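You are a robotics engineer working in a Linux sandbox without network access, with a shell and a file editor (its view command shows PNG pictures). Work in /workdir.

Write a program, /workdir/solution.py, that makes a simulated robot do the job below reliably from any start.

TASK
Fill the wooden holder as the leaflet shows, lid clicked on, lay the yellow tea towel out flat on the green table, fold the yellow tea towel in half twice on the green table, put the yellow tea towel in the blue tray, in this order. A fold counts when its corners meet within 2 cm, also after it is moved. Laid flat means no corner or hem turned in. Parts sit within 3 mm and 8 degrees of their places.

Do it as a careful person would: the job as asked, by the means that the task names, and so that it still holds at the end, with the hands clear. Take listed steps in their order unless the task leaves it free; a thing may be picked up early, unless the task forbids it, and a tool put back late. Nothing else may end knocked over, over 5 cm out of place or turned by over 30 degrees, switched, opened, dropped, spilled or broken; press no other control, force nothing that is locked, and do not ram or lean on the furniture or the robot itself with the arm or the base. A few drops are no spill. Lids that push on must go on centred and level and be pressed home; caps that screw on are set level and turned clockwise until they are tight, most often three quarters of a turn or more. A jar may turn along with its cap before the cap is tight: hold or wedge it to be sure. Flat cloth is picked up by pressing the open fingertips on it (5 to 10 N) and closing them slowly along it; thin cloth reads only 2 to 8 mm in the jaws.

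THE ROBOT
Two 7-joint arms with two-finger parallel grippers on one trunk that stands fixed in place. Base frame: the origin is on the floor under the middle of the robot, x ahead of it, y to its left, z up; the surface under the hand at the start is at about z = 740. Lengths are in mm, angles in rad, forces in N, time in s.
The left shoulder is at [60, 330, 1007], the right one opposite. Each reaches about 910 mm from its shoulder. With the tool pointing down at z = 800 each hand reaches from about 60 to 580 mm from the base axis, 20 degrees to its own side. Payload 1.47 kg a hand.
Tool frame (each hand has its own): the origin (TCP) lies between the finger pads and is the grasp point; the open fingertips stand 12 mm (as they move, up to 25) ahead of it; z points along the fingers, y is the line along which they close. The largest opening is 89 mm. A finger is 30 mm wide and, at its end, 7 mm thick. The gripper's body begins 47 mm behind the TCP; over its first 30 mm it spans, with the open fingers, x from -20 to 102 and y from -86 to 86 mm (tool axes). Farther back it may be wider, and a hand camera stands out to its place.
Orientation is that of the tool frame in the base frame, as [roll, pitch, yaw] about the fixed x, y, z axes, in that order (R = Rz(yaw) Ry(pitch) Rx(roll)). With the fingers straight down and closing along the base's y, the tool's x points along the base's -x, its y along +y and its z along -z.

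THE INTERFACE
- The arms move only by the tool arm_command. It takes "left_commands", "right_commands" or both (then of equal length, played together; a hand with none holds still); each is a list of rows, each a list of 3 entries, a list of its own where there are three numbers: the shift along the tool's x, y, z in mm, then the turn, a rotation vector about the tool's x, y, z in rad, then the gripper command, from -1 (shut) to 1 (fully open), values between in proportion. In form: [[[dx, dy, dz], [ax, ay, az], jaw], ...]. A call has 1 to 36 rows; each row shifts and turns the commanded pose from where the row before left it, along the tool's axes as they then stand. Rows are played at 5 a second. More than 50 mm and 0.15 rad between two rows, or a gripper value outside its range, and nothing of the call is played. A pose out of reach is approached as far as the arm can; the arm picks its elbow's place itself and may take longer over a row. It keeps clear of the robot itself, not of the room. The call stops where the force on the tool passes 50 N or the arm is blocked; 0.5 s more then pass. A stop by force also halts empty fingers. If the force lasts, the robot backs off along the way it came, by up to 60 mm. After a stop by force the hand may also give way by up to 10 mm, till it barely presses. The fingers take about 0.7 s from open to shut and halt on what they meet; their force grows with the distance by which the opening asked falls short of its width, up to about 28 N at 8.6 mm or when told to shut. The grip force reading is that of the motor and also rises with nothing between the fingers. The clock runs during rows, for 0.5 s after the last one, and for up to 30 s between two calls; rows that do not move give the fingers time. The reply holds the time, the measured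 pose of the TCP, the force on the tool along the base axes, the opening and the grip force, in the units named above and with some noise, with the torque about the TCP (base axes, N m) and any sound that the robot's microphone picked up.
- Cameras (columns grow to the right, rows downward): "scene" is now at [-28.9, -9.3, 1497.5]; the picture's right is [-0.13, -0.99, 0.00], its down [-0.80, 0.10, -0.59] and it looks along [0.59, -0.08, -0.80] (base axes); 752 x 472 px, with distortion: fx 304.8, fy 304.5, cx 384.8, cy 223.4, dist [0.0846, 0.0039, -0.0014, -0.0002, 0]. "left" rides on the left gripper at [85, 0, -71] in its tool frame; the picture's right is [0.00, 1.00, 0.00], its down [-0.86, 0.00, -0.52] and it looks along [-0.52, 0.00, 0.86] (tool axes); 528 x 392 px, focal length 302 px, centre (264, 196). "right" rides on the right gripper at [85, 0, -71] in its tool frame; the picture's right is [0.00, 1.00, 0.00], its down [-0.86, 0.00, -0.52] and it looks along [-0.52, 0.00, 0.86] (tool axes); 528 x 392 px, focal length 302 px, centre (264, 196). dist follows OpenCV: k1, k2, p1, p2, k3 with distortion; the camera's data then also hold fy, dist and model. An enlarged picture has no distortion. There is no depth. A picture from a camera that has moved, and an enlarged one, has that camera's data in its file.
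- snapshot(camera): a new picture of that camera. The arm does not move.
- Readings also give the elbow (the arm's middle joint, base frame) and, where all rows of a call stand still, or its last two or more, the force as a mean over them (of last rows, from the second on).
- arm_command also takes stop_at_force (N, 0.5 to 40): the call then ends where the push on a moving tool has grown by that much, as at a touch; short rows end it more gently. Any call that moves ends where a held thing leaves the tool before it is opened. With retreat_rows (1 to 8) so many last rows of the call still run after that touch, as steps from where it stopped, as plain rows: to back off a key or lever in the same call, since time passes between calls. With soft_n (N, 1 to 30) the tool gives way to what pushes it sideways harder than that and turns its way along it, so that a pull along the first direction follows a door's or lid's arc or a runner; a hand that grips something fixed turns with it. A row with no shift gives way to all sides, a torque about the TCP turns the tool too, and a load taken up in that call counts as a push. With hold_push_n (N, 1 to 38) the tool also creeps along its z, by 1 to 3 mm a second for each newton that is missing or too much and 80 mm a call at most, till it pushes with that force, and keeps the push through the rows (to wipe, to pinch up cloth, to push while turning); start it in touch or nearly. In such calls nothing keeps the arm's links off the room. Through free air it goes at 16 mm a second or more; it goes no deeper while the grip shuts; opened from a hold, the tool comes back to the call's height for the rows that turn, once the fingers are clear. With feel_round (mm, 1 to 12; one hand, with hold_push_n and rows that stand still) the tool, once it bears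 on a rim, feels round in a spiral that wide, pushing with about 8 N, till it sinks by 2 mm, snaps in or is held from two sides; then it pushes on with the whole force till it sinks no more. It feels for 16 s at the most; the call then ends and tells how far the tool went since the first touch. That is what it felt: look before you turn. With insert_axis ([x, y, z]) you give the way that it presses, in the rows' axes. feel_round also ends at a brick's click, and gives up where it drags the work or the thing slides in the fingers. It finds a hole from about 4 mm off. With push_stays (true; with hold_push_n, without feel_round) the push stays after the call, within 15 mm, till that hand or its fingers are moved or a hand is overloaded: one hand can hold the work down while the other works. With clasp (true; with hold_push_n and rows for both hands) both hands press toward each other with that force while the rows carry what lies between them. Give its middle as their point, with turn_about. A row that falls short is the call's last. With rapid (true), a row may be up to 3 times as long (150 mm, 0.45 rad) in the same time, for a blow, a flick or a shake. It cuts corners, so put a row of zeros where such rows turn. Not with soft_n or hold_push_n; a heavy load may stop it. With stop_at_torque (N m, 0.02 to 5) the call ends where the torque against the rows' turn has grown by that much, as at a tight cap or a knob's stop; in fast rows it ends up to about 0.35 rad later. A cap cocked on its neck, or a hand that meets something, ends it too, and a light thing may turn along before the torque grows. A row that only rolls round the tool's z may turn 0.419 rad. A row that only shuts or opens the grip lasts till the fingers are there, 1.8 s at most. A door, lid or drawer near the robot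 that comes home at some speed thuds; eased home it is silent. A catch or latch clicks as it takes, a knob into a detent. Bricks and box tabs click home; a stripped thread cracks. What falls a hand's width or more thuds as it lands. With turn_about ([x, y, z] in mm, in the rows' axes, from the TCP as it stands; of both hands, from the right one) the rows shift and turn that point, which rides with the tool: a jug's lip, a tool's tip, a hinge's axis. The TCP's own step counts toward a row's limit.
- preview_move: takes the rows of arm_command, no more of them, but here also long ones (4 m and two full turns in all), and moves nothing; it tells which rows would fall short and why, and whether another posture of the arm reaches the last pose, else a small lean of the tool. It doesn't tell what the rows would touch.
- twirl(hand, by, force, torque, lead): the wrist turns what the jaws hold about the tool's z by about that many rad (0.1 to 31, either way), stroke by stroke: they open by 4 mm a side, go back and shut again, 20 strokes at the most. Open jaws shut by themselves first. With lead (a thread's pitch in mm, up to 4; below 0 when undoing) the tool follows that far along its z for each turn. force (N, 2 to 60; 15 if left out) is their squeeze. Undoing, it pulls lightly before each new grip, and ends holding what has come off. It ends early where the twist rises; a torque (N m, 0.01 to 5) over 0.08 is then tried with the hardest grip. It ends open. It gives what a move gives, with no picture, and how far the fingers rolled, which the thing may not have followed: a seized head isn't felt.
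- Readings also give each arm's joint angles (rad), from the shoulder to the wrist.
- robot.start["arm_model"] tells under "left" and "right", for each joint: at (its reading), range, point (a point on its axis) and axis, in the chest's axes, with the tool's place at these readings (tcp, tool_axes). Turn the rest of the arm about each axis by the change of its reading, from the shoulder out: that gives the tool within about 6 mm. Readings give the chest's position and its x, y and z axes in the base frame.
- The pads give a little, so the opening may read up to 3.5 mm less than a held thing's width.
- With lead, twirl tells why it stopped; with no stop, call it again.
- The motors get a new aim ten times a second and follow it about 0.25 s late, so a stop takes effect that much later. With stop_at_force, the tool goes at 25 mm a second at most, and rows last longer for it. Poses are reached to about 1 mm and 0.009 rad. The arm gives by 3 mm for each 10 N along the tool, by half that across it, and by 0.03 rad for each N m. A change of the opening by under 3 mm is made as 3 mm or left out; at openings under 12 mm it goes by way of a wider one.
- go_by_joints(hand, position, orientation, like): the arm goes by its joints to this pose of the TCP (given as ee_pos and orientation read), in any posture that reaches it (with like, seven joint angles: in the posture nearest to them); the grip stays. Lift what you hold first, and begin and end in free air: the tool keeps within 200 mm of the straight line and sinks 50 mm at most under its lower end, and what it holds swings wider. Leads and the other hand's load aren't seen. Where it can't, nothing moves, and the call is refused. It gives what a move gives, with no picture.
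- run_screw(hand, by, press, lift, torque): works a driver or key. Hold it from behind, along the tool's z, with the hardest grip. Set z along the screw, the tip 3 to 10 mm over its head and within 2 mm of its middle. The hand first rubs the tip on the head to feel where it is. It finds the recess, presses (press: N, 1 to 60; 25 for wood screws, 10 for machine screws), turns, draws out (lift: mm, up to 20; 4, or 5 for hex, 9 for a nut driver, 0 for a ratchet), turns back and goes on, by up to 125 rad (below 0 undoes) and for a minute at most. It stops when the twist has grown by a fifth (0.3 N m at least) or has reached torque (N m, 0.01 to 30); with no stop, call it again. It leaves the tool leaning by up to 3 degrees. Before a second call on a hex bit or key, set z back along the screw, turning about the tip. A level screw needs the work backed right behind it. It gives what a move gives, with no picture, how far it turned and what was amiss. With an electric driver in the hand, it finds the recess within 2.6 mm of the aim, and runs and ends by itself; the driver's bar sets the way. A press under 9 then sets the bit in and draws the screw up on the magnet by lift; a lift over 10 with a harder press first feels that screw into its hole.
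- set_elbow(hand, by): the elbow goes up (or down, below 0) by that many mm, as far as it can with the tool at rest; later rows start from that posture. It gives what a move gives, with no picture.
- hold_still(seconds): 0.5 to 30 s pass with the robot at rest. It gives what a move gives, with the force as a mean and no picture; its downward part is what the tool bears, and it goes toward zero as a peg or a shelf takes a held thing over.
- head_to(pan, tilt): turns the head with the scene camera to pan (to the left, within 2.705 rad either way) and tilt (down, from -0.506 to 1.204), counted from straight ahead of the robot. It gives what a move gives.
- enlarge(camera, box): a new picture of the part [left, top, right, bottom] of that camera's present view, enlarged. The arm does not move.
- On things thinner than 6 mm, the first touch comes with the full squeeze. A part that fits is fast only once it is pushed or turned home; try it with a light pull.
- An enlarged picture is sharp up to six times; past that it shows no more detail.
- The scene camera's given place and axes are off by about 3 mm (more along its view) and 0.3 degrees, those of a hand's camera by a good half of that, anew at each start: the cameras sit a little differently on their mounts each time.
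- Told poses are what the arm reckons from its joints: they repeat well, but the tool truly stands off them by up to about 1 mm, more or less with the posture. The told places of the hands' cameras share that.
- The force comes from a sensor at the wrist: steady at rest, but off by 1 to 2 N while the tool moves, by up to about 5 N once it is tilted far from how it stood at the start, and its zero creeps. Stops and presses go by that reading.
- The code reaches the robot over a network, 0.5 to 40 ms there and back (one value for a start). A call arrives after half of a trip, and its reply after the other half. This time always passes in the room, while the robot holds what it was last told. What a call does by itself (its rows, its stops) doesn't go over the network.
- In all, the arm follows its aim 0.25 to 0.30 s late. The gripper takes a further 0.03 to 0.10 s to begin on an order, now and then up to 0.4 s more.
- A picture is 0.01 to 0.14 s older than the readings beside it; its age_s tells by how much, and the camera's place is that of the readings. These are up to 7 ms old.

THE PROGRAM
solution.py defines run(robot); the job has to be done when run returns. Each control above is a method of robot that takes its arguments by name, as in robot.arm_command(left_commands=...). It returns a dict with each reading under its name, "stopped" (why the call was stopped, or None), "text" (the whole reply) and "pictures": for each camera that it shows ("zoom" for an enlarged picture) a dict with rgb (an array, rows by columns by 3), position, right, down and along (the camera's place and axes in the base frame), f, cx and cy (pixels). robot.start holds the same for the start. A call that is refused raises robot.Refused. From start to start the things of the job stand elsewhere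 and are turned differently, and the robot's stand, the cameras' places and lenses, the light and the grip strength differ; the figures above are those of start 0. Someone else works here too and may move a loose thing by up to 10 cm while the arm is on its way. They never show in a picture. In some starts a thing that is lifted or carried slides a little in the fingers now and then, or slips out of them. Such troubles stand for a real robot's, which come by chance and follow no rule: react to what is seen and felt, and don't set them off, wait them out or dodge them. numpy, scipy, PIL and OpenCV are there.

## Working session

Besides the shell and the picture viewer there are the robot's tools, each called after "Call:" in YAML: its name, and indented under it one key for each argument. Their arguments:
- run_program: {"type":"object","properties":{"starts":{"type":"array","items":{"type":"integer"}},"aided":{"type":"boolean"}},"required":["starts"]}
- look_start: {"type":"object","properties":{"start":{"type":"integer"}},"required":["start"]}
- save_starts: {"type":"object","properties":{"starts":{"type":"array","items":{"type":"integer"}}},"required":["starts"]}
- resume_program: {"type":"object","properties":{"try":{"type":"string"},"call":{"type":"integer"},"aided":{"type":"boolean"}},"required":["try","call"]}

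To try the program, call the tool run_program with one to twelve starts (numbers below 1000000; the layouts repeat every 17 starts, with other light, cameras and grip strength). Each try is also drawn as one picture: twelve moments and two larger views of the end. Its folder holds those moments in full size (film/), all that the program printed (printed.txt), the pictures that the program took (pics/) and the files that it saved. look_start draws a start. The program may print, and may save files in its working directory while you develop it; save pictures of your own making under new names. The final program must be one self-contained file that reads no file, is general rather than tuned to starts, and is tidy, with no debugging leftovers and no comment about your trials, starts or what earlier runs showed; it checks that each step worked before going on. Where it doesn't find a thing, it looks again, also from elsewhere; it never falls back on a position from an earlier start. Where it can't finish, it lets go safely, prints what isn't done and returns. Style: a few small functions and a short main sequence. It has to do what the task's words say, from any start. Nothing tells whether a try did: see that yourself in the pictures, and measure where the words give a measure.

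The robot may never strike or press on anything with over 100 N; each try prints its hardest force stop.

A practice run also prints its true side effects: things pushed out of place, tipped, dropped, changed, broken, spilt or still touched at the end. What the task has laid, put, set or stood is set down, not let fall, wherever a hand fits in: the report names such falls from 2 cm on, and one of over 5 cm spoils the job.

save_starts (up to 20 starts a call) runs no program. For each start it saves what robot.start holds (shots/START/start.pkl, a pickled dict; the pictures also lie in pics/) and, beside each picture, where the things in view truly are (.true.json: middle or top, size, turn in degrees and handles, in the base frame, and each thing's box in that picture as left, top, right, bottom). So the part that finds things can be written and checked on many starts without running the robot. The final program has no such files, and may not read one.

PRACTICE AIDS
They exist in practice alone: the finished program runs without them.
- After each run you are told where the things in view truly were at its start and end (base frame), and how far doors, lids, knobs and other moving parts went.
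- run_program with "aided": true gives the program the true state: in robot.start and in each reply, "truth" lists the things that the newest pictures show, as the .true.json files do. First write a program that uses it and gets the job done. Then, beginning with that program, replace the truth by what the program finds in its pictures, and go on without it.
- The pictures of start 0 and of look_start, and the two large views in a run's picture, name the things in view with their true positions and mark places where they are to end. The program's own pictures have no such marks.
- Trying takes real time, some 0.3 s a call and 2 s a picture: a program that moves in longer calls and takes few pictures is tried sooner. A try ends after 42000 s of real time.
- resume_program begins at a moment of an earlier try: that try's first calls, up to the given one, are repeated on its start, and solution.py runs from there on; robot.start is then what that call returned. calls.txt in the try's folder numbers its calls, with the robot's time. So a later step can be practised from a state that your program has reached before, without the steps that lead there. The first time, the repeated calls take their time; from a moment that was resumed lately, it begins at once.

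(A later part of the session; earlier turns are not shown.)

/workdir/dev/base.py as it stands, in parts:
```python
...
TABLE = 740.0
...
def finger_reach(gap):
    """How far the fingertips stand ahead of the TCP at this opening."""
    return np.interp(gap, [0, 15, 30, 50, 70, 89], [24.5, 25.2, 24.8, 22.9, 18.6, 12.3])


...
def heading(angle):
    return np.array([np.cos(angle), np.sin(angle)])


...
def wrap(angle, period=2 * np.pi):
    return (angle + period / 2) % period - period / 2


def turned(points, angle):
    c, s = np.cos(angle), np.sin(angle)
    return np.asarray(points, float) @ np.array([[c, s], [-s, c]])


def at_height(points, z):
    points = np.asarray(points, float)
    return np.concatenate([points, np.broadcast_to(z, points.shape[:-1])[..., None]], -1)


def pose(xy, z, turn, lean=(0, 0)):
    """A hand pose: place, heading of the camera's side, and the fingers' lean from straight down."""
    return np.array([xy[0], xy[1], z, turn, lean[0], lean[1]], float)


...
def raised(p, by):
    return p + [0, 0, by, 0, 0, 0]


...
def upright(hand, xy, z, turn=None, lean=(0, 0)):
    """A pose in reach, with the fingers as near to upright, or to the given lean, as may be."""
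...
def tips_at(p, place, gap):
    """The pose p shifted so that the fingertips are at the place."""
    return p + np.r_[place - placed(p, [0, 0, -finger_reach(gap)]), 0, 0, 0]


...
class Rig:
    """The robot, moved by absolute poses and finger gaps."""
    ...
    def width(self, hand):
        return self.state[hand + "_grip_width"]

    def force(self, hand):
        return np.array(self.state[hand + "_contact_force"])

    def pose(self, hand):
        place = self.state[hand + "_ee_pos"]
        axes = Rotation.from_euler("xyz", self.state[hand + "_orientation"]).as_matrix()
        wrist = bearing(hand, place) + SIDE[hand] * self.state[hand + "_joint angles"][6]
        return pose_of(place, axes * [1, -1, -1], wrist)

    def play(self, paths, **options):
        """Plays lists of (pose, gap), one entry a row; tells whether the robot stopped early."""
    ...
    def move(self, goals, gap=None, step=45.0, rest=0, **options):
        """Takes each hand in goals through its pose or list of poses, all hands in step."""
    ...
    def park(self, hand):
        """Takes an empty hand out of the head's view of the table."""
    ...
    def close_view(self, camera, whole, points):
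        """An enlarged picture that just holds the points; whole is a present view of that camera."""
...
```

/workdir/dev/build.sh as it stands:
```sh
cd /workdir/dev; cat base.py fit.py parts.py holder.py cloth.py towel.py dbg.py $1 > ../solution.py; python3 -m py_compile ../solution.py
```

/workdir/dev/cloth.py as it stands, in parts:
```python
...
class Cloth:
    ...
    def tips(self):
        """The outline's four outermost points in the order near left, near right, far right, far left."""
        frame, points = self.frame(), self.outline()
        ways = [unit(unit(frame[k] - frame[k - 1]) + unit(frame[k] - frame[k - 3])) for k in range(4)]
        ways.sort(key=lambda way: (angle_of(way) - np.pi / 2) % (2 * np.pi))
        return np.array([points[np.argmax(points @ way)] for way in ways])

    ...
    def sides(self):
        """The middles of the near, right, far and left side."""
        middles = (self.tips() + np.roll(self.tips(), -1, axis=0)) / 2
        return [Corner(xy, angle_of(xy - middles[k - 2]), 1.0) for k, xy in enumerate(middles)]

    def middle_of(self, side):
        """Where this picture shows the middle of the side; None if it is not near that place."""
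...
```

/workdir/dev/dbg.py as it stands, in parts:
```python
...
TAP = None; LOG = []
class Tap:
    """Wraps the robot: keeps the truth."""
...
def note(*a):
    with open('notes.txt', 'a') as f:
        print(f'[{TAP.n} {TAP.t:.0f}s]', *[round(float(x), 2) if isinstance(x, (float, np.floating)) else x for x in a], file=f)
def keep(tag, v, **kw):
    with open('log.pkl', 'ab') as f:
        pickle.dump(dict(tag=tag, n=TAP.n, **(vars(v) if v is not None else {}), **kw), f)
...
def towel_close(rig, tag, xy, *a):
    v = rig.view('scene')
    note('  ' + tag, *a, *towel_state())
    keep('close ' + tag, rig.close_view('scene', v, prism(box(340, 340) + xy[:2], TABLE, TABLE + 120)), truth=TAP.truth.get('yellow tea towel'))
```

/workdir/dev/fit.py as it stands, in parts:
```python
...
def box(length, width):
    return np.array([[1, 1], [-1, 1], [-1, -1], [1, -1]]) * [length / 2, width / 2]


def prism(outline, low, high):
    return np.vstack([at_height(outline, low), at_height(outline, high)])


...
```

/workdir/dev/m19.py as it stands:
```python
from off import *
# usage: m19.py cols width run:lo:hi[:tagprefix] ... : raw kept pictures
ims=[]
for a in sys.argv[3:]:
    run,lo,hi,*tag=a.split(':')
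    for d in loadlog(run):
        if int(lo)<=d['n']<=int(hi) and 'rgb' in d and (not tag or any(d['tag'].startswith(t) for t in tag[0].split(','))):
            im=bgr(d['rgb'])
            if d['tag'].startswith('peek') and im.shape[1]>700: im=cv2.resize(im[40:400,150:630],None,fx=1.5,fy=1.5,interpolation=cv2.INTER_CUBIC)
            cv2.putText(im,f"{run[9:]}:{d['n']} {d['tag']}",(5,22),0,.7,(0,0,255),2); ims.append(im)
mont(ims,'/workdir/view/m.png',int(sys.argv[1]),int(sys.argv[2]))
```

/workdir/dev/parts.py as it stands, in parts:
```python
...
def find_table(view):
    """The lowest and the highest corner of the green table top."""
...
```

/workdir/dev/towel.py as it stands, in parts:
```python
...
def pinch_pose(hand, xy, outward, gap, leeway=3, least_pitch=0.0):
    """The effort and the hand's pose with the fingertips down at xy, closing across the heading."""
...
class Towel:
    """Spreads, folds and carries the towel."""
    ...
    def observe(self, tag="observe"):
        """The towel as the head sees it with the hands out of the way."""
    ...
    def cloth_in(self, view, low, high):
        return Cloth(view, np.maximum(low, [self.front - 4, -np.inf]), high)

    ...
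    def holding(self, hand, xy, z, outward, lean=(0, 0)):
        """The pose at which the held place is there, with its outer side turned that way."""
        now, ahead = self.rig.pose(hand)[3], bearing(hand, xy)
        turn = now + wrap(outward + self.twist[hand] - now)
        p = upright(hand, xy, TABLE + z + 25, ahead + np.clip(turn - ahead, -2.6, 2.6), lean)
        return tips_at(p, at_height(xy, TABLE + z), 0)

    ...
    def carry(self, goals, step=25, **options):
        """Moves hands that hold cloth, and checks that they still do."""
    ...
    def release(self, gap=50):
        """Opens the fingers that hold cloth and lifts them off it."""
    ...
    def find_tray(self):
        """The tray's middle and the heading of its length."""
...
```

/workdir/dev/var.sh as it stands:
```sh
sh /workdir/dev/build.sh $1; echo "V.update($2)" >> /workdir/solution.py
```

```bash
cd /workdir; cut -c1-300 runs/017_start9/notes.txt; cd dev; python3 m19.py 4 480 017_start9:0:999
```

```text
[5 513s] OBSERVE area 74 [320. 227. 311. 219.] [0.69, 0.66, 0.55, 0.54] [[443, 99, 741], [502, -206, 749], [507, -218, 741], [440, 93, 741]] open 0.51 top 755.0 sides [311.  15. 318.   7.] diag [323. 305.]
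[6 513s] VARIANT {'gap': 78, 'inset': 26, 'force': 8, 'rows': 8, 'until': 22, 'ease': 5, 'order': 'both', 'nod': -0.5}
[15 531s] gathered F [np.float64(7.2), np.float64(8.5)] w [22.9, 22.6] moved A/D [24. 22.] B/C [28. 28.] z [2. 8. 1. 1.] 775.0
[19 538s] shut F [np.float64(2.7), np.float64(2.8)] w [4.4, 4.4] moved A/D [32. 27.] B/C [45. 41.] z [2. 8. 1. 1.] 777.0
[22 538s] lifted F [np.float64(-0.8), np.float64(0.2)] w [4.4, 4.4] moved A/D [35. 32.] B/C [51. 47.] z [2. 9. 1. 1.] 792.0
[22 538s] place [529.61 -60.  ] 0.0 25.0
[24 542s]   draped 162.61 [[473, -54, 794], [475, -73, 815], [478, -64, 791], [476, -55, 791]] open 0.06 top 953.0 sides [28. 26.  9.  4.] diag [12. 30.]
[27 550s]   folded 162.61 4.4 4.4 [[457, -176, 745], [476, -182, 741], [458, -180, 741], [454, -175, 744]] open 0.23 top 783.0 sides [20. 18.  7.  3.] diag [ 6. 23.]
[27 550s]    release at [array([581.44,  21.31,  16.35]), array([ 582.66, -142.31,   16.48])]
[35 562s] FOLD2 area 39 [226. 169. 225. 147.] [0.81, 0.5, 0.36, 0.33] [[457, -176, 745], [476, -182, 741], [458, -180, 741], [454, -175, 744]] open 0.26 top 765.0 sides [20. 18.  7.  3.] diag [ 6. 23.]
[35 562s] real 224.28
```

View /workdir/view/m.png

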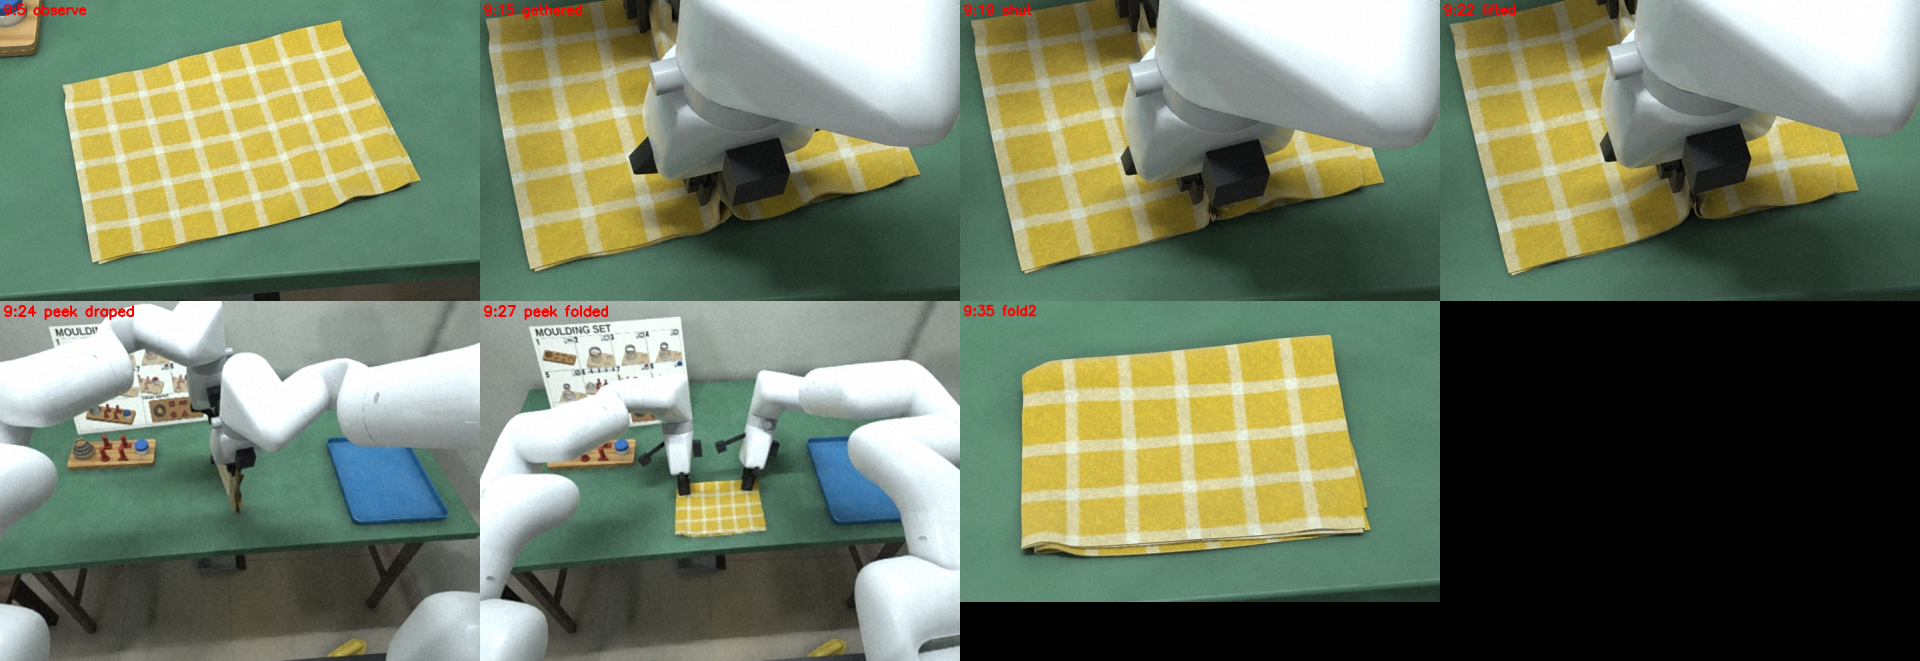

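```bash
cd /workdir; cat > dev/e9.py <<'EOF'
def corners(rig):
    v = rig.view('scene')
    return np.array(TAP.truth['yellow tea towel']['own_corners'])
def run(robot):
    robot = Tap(robot); rig = Rig(robot); hand = 'right'
    rig.park('right'); rig.park('left')
    view = rig.view('scene'); table = find_table(view)
    th = robot.truth['wooden holder']
    t = Towel(rig, table, pose(th['centre'][:2], TABLE, np.radians(th['yaw'])))
    cloth = t.observe(); tray, turn = t.find_tray()
    C = corners(rig); gap = V['gap']; note('VARIANT', V)
    crease = cloth.sides()[2]; out = heading(crease.outward)
    rig.move({hand: upright(hand, crease.xy - 85 * out, TABLE + 200, crease.outward)}, rest=1)
    v = rig.view(hand); keep('above', v)
    xy = t.cloth_in(v, crease.xy - 290, crease.xy + 290).middle_of(crease); note('crease', crease.xy, xy, crease.outward)
    xy = xy + turned([0, V['along']], crease.outward)
    pin = xy - V['depth'] * out
    p = pinch_pose(hand, pin + gap / 2 * out, crease.outward + np.pi / 2, gap, 0)[1]
    p = tips_at(p + np.r_[0, 0, 0, 0, -V['tilt'] * out], at_height(pin + gap / 2 * out, TABLE), gap)
    rig.move({hand: upright(hand, p, TABLE + 150, p[3])}, gap=gap)
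    rig.move({'left': pose(xy + [-30, 260], TABLE + 110, np.pi / 2, (0, -0.45))})
    def tell(tag, xy=xy, cam='left'):
        C1 = corners(rig)
        v = rig.view(cam)
        keep(tag, rig.close_view(cam, v, prism(box(200, 200) + xy - [40, 0], TABLE, TABLE + 60)))
        note(tag, 'F', rig.force(hand), 'w', rig.width(hand), 'tips', t.tips(hand), 'moved', ((C1 - C)[:, :2] @ out).round(), TAP.truth['yellow tea towel']['top_z'])
    rig.move({hand: raised(p, 30)}, step=25, rest=1)
    rig.move({hand: raised(p, -8)}, step=5, stop_at_force=3)
    tell('touch')
    last = gap
    for until in V['until']:
        steps = np.linspace(last, until, 2 + int((last - until) / 7))[1:]
        rig.play({hand: [(rig.pose(hand) + np.r_[V['follow'] * (g - last) / 2 * out, finger_reach(g) - finger_reach(last), 0, 0, 0], g) for g in [*steps, steps[-1]]]}, hold_push_n=V['force'])
        last = until; tell(f'to {until}')
    rig.move({hand: raised(rig.pose(hand), 16)}, step=8); tell('lifted')
    t.twist[hand] = rig.pose(hand)[3] - crease.outward
    spot = t.tips(hand)[:2]
    t.carry({hand: t.holding(hand, spot, 45, crease.outward)}, 10, rest=1); tell('45')
    rig.park('left')
    outward = -np.pi / 2 + wrap(turn, np.pi)
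    def across(offset, z): return t.holding(hand, tray + offset * heading(outward), z, outward, V['nod'] * heading(outward))
    t.carry({hand: t.holding(hand, spot - 40 * out, 170, crease.outward)}, 15, rest=2); towel_close(rig, 'hanging', spot)
    t.carry({hand: across(-190, 170)}, 20, rest=3); towel_close(rig, "by the tray", tray - 190 * heading(outward))
    t.carry({hand: [across(-50, 90), across(10, 45), across(45, 22)]}, 15); towel_close(rig, "in the tray", tray)
    t.release(40); t.observe('tray')
    note('real', time.time()-robot.t0)
V = dict(gap=78, depth=60, along=0, tilt=0.04, follow=1, force=8, until=(45, 25, 0), nod=0)
EOF
sh dev/var.sh e9.py ""
```

```text
(no output)
```

Call:
resume_program:
  try: "017_start9"
  call: 389
  aided: true

```text
start 9: the program ran to its end; ended at 608 s after 53 calls; force stops 0; side effects: none; picture: runs/018_start9/film.png
truly, at the start (base frame, mm): wooden holder middle [761.0, 284.0, 769.0], turned -91.0 degrees; large pastry ring middle [627.0, 208.0, 748.0], turned -57.0 degrees; medium pastry ring middle [519.0, 405.0, 748.0], turned 91.0 degrees; small pastry ring middle [566.0, 86.0, 748.0], turned 103.0 degrees; tiny pastry ring middle [548.0, 252.0, 748.0], turned 161.0 degrees; round cake stamp middle [507.0, 479.0, 765.0], turned -123.0 degrees; square cake stamp middle [448.0, 356.0, 765.0], turned 57.0 degrees; triangular cake stamp middle [667.0, 336.0, 765.0], turned -136.0 degrees; oblong cake stamp middle [586.0, 393.0, 765.0], turned 99.0 degrees; dye pot middle [662.0, 474.0, 755.0], turned -25.0 degrees; dye pot lid middle [487.0, 265.0, 746.0], turned -109.0 degrees; yellow tea towel middle [717.0, -80.0, 760.0], its own corners [[635.0, -123.0, 741.0], [722.0,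 -200.0, 752.0], [864.0, -25.0, 741.0], [720.0, 72.0, 741.0]], 28% lying open; green table top [765.0, -50.0, 740.0], turned -90.0 degrees; tray top [605.0, -466.0, 744.0], turned -91.0 degrees
truly, at the end (base frame, mm): wooden holder middle [760.0, 285.0, 769.0], turned -91.0 degrees; large pastry ring middle [761.0, 362.0, 766.0], turned -42.0 degrees; medium pastry ring middle [761.0, 363.0, 776.0], turned 84.0 degrees; small pastry ring middle [761.0, 362.0, 786.0], turned 131.0 degrees; tiny pastry ring middle [761.0, 363.0, 796.0], turned 172.0 degrees; round cake stamp middle [736.0, 303.0, 775.0], turned -142.0 degrees; square cake stamp middle [785.0, 302.0, 775.0], turned 89.0 degrees; triangular cake stamp middle [737.0, 251.0, 775.0], turned -91.0 degrees; oblong cake stamp middle [785.0, 250.0, 775.0], turned 90.0 degrees; dye pot middle [759.0, 198.0, 765.0], turned -35.0 degrees; dye pot lid middle [759.0, 198.0, 781.0], turned -103.0 degrees; yellow tea towel middle [602.0, -462.0, 758.0], its own corners [[552.0, -378.0, 750.0], [553.0, -377.0, 745.0], [551.0, -374.0, 749.0], [555.0, -379.0, 751.0]], 19% lying open; green table top [765.0, -50.0, 740.0], turned -90.0 degrees; blue tray middle [605.0, -466.0, 752.0], turned -91.0 degrees
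```

```bash
cd /workdir; cut -c1-300 runs/018_start9/notes.txt; cd dev; python3 m19.py 4 480 018_start9:0:999
```

```text
[5 563s] OBSERVE area 39 [226. 169. 225. 147.] [0.8, 0.5, 0.4, 0.31] [[457, -176, 745], [476, -182, 741], [458, -180, 741], [454, -175, 744]] open 0.26 top 765.0 sides [20. 18.  7.  3.] diag [ 6. 23.]
[7 563s] VARIANT {'gap': 78, 'depth': 60, 'along': 0, 'tilt': 0.04, 'follow': 1, 'force': 8, 'until': (45, 25, 0), 'nod': 0}
[9 567s] crease [618.65 -64.11] [612.48 -67.69] -0.01
[16 578s] touch F [-0.5 -0.2  0.9] w 78.4 tips [591.71 -66.94  -6.08] moved [0. 0. 0. 1.] 765.0
[20 580s] to 45 F [0.9 0.7 5.6] w 45.5 tips [575.81 -66.48   0.62] moved [3. 3. 3. 4.] 770.0
[24 581s] to 25 F [1.4 0.7 7.8] w 26.3 tips [566.38 -65.86   2.42] moved [5. 5. 5. 5.] 772.0
[28 583s] to 0 F [1.8 0.3 7.8] w 13.7 tips [554.6  -65.13   3.72] moved [-0.  1.  1.  1.] 780.0
[32 584s] lifted F [-0.3  0.1 -0.8] w 13.7 tips [552.4  -66.93  14.32] moved [-4. -3. -3. -3.] 783.0
[36 585s] 45 F [ 0.1  0.4 -0.8] w 13.7 tips [551.99 -66.65  44.8 ] moved [3. 4. 4. 4.] 813.0
[40 594s]   hanging [[469, -115, 783], [506, -125, 770], [479, -127, 774], [470, -116, 780]] open 0.11 top 938.0 sides [40. 27. 15.  3.] diag [18. 38.]
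[43 598s]   by the tray [[552, -233, 786], [546, -257, 771], [542, -238, 774], [547, -234, 783]] open 0.11 top 938.0 sides [29. 20. 11.  6.] diag [16. 26.]
[46 602s]   in the tray [[556, -377, 755], [552, -377, 745], [551, -374, 748], [557, -379, 754]] open 0.18 top 796.0 sides [11.  4. 10.  2.] diag [ 9. 10.]
[47 602s]    release at [array([ 601.7 , -505.59,   22.6 ])]
[53 607s] TRAY area 31 [147. 217. 155. 135.] [0.49, 0.48, 0.27, 0.06, 0.04] [[552, -378, 750], [553, -377, 745], [551, -374, 749], [555, -379, 751]] open 0.19 top 794.0 sides [5. 5. 7. 3.] diag [4. 7.]
[53 607s] real 206.68
```

View /workdir/view/m.png

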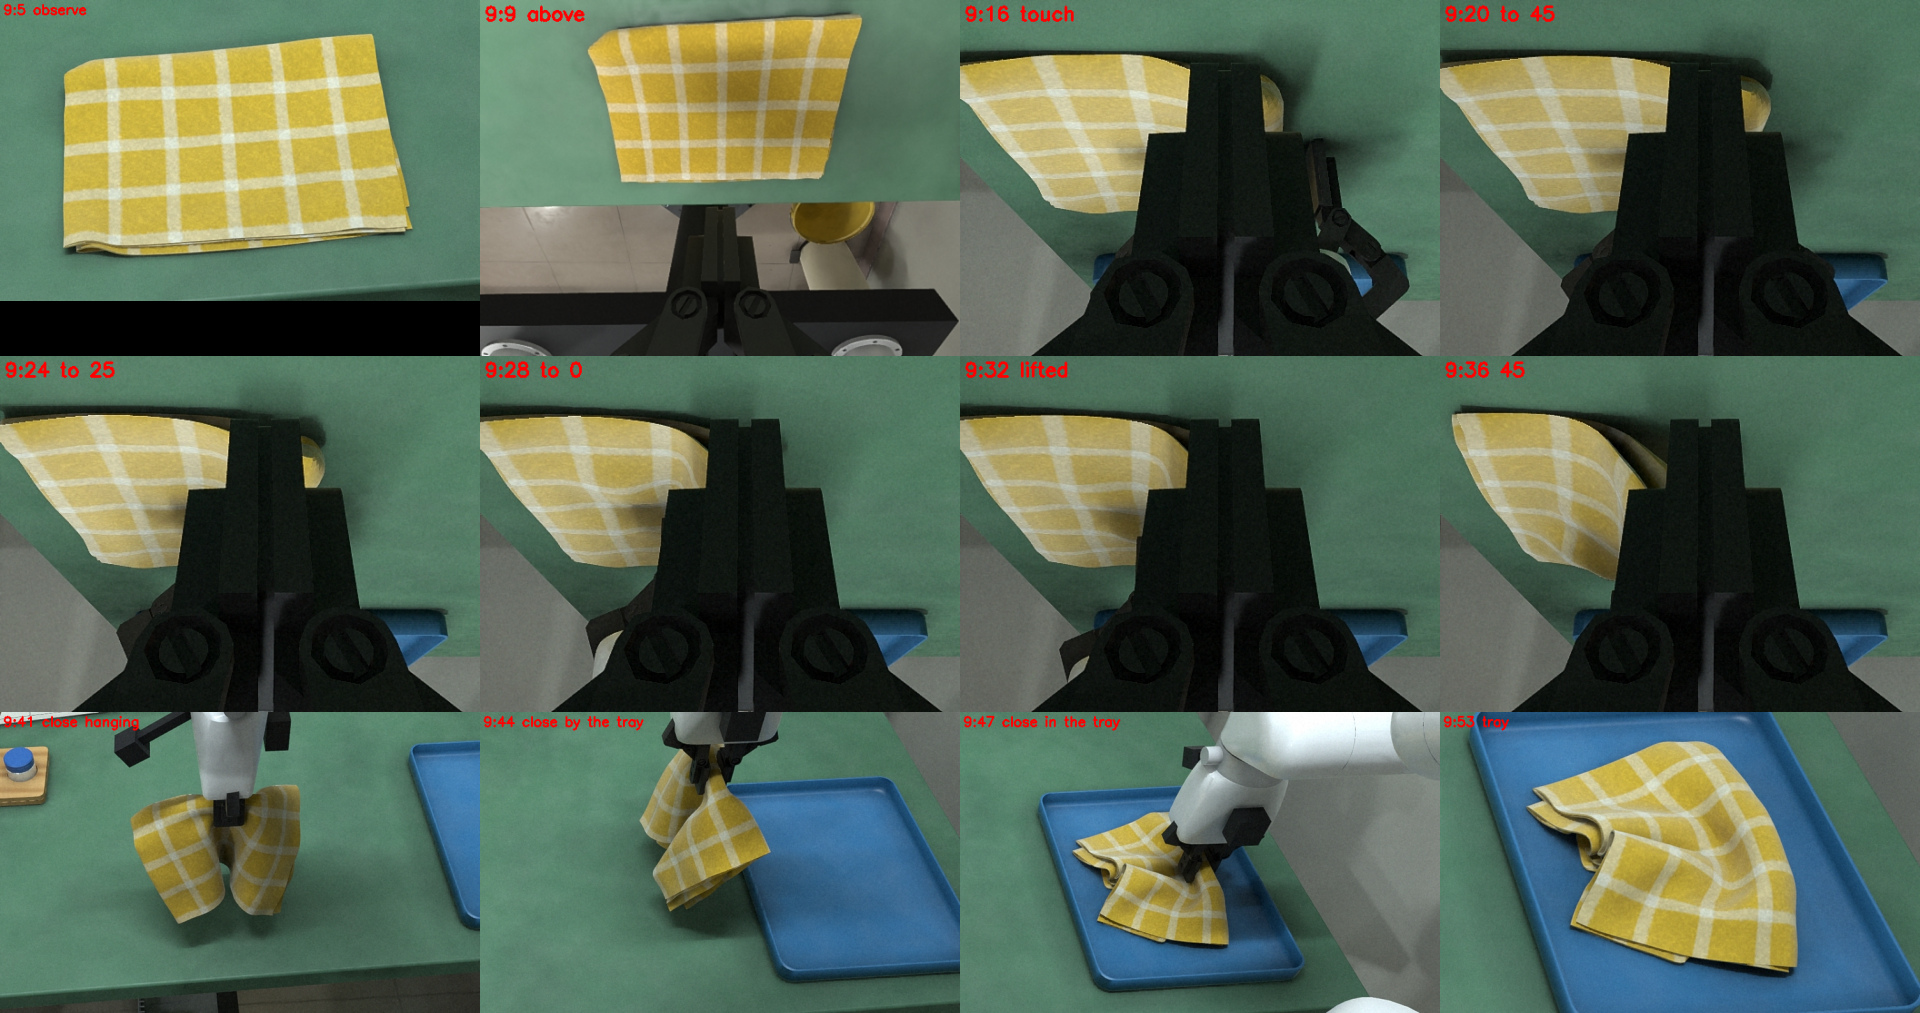

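```bash
cd /workdir; cat > dev/e10.py <<'EOF'
def run(robot):
    robot = Tap(robot); rig = Rig(robot); hand = 'right'
    rig.park('right'); rig.park('left')
    view = rig.view('scene'); table = find_table(view)
    th = robot.truth['wooden holder']
    t = Towel(rig, table, pose(th['centre'][:2], TABLE, np.radians(th['yaw'])))
    cloth = t.observe(); tray, turn = t.find_tray()
    gap = V['gap']; note('VARIANT', V)
    crease = cloth.sides()[2]; out = heading(crease.outward)
    xy = np.array([612.5, -67.7]) + turned([0, V['along']], crease.outward)
    pin = xy - V['depth'] * out
    p = pinch_pose(hand, pin + gap / 2 * out, crease.outward + np.pi / 2, gap, 0)[1]
    p = tips_at(p + np.r_[0, 0, 0, 0, -V['tilt'] * out], at_height(pin + gap / 2 * out, TABLE), gap)
    rig.move({hand: upright(hand, p, TABLE + 150, p[3])}, gap=gap)
    rig.move({hand: raised(p, 30)}, step=25, rest=1)
    rig.move({hand: raised(p, -8)}, step=5, stop_at_force=3)
    rig.play({hand: [(rig.pose(hand) + np.r_[(g - gap) / 2 * out, finger_reach(g) - finger_reach(gap), 0, 0, 0], g) for g in [*np.linspace(gap, 0, 10), 0]]}, hold_push_n=V['force'])
    rig.move({hand: raised(rig.pose(hand), 16)}, step=8)
    t.twist[hand] = rig.pose(hand)[3] - crease.outward
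    spot = t.tips(hand)[:2]; towel_close(rig, 'gripped', spot, rig.width(hand))
    outward = -np.pi / 2 + wrap(turn, np.pi)
    def across(offset, z): return t.holding(hand, tray + offset * heading(outward), z, outward, V['nod'] * heading(outward))
    end = tray - 170 * heading(outward); knee = np.array([end[0], spot[1]])
    s = np.linspace(0, 1, 7)[1:]
    path = [t.holding(hand, (1 - u) ** 2 * spot + 2 * u * (1 - u) * knee + u * u * end, V['low'], crease.outward + u * (outward - crease.outward)) for u in s]
    t.carry({hand: path[:3]}, 15); towel_close(rig, 'turning', t.tips(hand))
    t.carry({hand: path[3:]}, 15); towel_close(rig, 'turned', t.tips(hand))
    for off, z in V['stops']:
        t.carry({hand: across(off, z)}, 12); towel_close(rig, f'at {off} {z}', t.tips(hand))
    t.release(40); t.observe('tray')
    note('real', time.time()-robot.t0)
V = dict(gap=78, depth=60, along=0, tilt=0.04, force=8, nod=0, low=25, stops=[(-140, 65), (-90, 65), (-30, 50), (35, 20)])
EOF
sh dev/var.sh e10.py ""
```

```text
(no output)
```

Call:
resume_program:
  try: "017_start9"
  call: 389
  aided: true

```text
start 9: the program ran to its end; ended at 595 s after 37 calls; force stops 0; side effects: none; picture: runs/019_start9/film.png
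truly, at the start (base frame, mm): wooden holder middle [761.0, 284.0, 769.0], turned -91.0 degrees; large pastry ring middle [627.0, 208.0, 748.0], turned -57.0 degrees; medium pastry ring middle [519.0, 405.0, 748.0], turned 91.0 degrees; small pastry ring middle [566.0, 86.0, 748.0], turned 103.0 degrees; tiny pastry ring middle [548.0, 252.0, 748.0], turned 161.0 degrees; round cake stamp middle [507.0, 479.0, 765.0], turned -123.0 degrees; square cake stamp middle [448.0, 356.0, 765.0], turned 57.0 degrees; triangular cake stamp middle [667.0, 336.0, 765.0], turned -136.0 degrees; oblong cake stamp middle [586.0, 393.0, 765.0], turned 99.0 degrees; dye pot middle [662.0, 474.0, 755.0], turned -25.0 degrees; dye pot lid middle [487.0, 265.0, 746.0], turned -109.0 degrees; yellow tea towel middle [717.0, -80.0, 760.0], its own corners [[635.0, -123.0, 741.0], [722.0, -200.0, 752.0], [864.0, -25.0, 741.0], [720.0, 72.0, 741.0]], 28% lying open; green table top [765.0, -50.0, 740.0], turned -90.0 degrees; tray top [605.0, -466.0, 744.0], turned -91.0 degrees
truly, at the end (base frame, mm): wooden holder middle [760.0, 285.0, 769.0], turned -91.0 degrees; large pastry ring middle [761.0, 362.0, 766.0], turned -42.0 degrees; medium pastry ring middle [761.0, 363.0, 776.0], turned 84.0 degrees; small pastry ring middle [761.0, 362.0, 786.0], turned 131.0 degrees; tiny pastry ring middle [761.0, 363.0, 796.0], turned 172.0 degrees; round cake stamp middle [736.0, 303.0, 775.0], turned -142.0 degrees; square cake stamp middle [785.0, 302.0, 775.0], turned 89.0 degrees; triangular cake stamp middle [737.0, 251.0, 775.0], turned -91.0 degrees; oblong cake stamp middle [785.0, 250.0, 775.0], turned 90.0 degrees; dye pot middle [759.0, 198.0, 765.0], turned -35.0 degrees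; dye pot lid middle [759.0, 198.0, 781.0], turned -103.0 degrees; yellow tea towel middle [600.0, -471.0, 751.0], its own corners [[495.0, -399.0, 750.0], [490.0, -412.0, 745.0], [489.0, -401.0, 746.0], [496.0, -398.0, 749.0]], 24% lying open; green table top [765.0, -50.0, 740.0], turned -90.0 degrees; tray top [605.0, -466.0, 744.0], turned -91.0 degrees; blue tray middle [605.0, -466.0, 752.0], turned -91.0 degrees
```

```bash
cd /workdir; cut -c1-300 runs/019_start9/notes.txt; cd dev; python3 m19.py 4 480 019_start9:6:999
```

```text
[5 563s] OBSERVE area 39 [226. 169. 225. 147.] [0.8, 0.51, 0.4, 0.31] [[457, -176, 745], [476, -182, 741], [458, -180, 741], [454, -175, 744]] open 0.26 top 765.0 sides [20. 18.  7.  3.] diag [ 6. 23.]
[6 563s] VARIANT {'gap': 78, 'depth': 60, 'along': 0, 'tilt': 0.04, 'force': 8, 'nod': 0, 'low': 25, 'stops': [(-140, 65), (-90, 65), (-30, 50), (35, 20)]}
[12 577s]   gripped 13.3 [[455, -178, 745], [477, -183, 741], [457, -182, 742], [454, -177, 744]] open 0.21 top 788.0 sides [23. 20.  6.  2.] diag [ 5. 24.]
[15 580s]   turning [[451, -146, 744], [462, -166, 741], [448, -152, 742], [451, -144, 743]] open 0.2 top 800.0 sides [23. 20.  9.  2.] diag [ 7. 25.]
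[18 583s]   turned [[491, -204, 745], [484, -226, 741], [484, -207, 742], [492, -203, 744]] open 0.2 top 799.0 sides [23. 19.  9.  2.] diag [ 8. 25.]
[21 584s]   at -140 65 [[492, -257, 744], [487, -279, 741], [487, -260, 741], [494, -256, 742]] open 0.16 top 840.0 sides [23. 19.  8.  3.] diag [ 7. 24.]
[24 586s]   at -90 65 [[493, -298, 744], [486, -320, 741], [487, -301, 741], [494, -298, 742]] open 0.17 top 838.0 sides [23. 19.  8.  2.] diag [ 7. 23.]
[27 588s]   at -30 50 [[494, -352, 753], [486, -368, 745], [485, -355, 748], [493, -352, 751]] open 0.17 top 824.0 sides [20. 13.  9.  2.] diag [11. 18.]
[30 590s]   at 35 20 [[497, -398, 750], [490, -412, 745], [489, -401, 746], [497, -398, 748]] open 0.2 top 794.0 sides [16. 11.  9.  2.] diag [ 9. 16.]
[31 590s]    release at [array([ 601.05, -494.99,   20.3 ])]
[37 595s] TRAY area 38 [166. 217. 165. 213.] [0.38, 0.28, 0.19, 0.06, 0.05] [[495, -399, 750], [490, -412, 745], [489, -401, 746], [496, -398, 749]] open 0.24 top 778.0 sides [15. 11.  8.  2.] diag [ 7. 16.]
[37 595s] real 199.62
```

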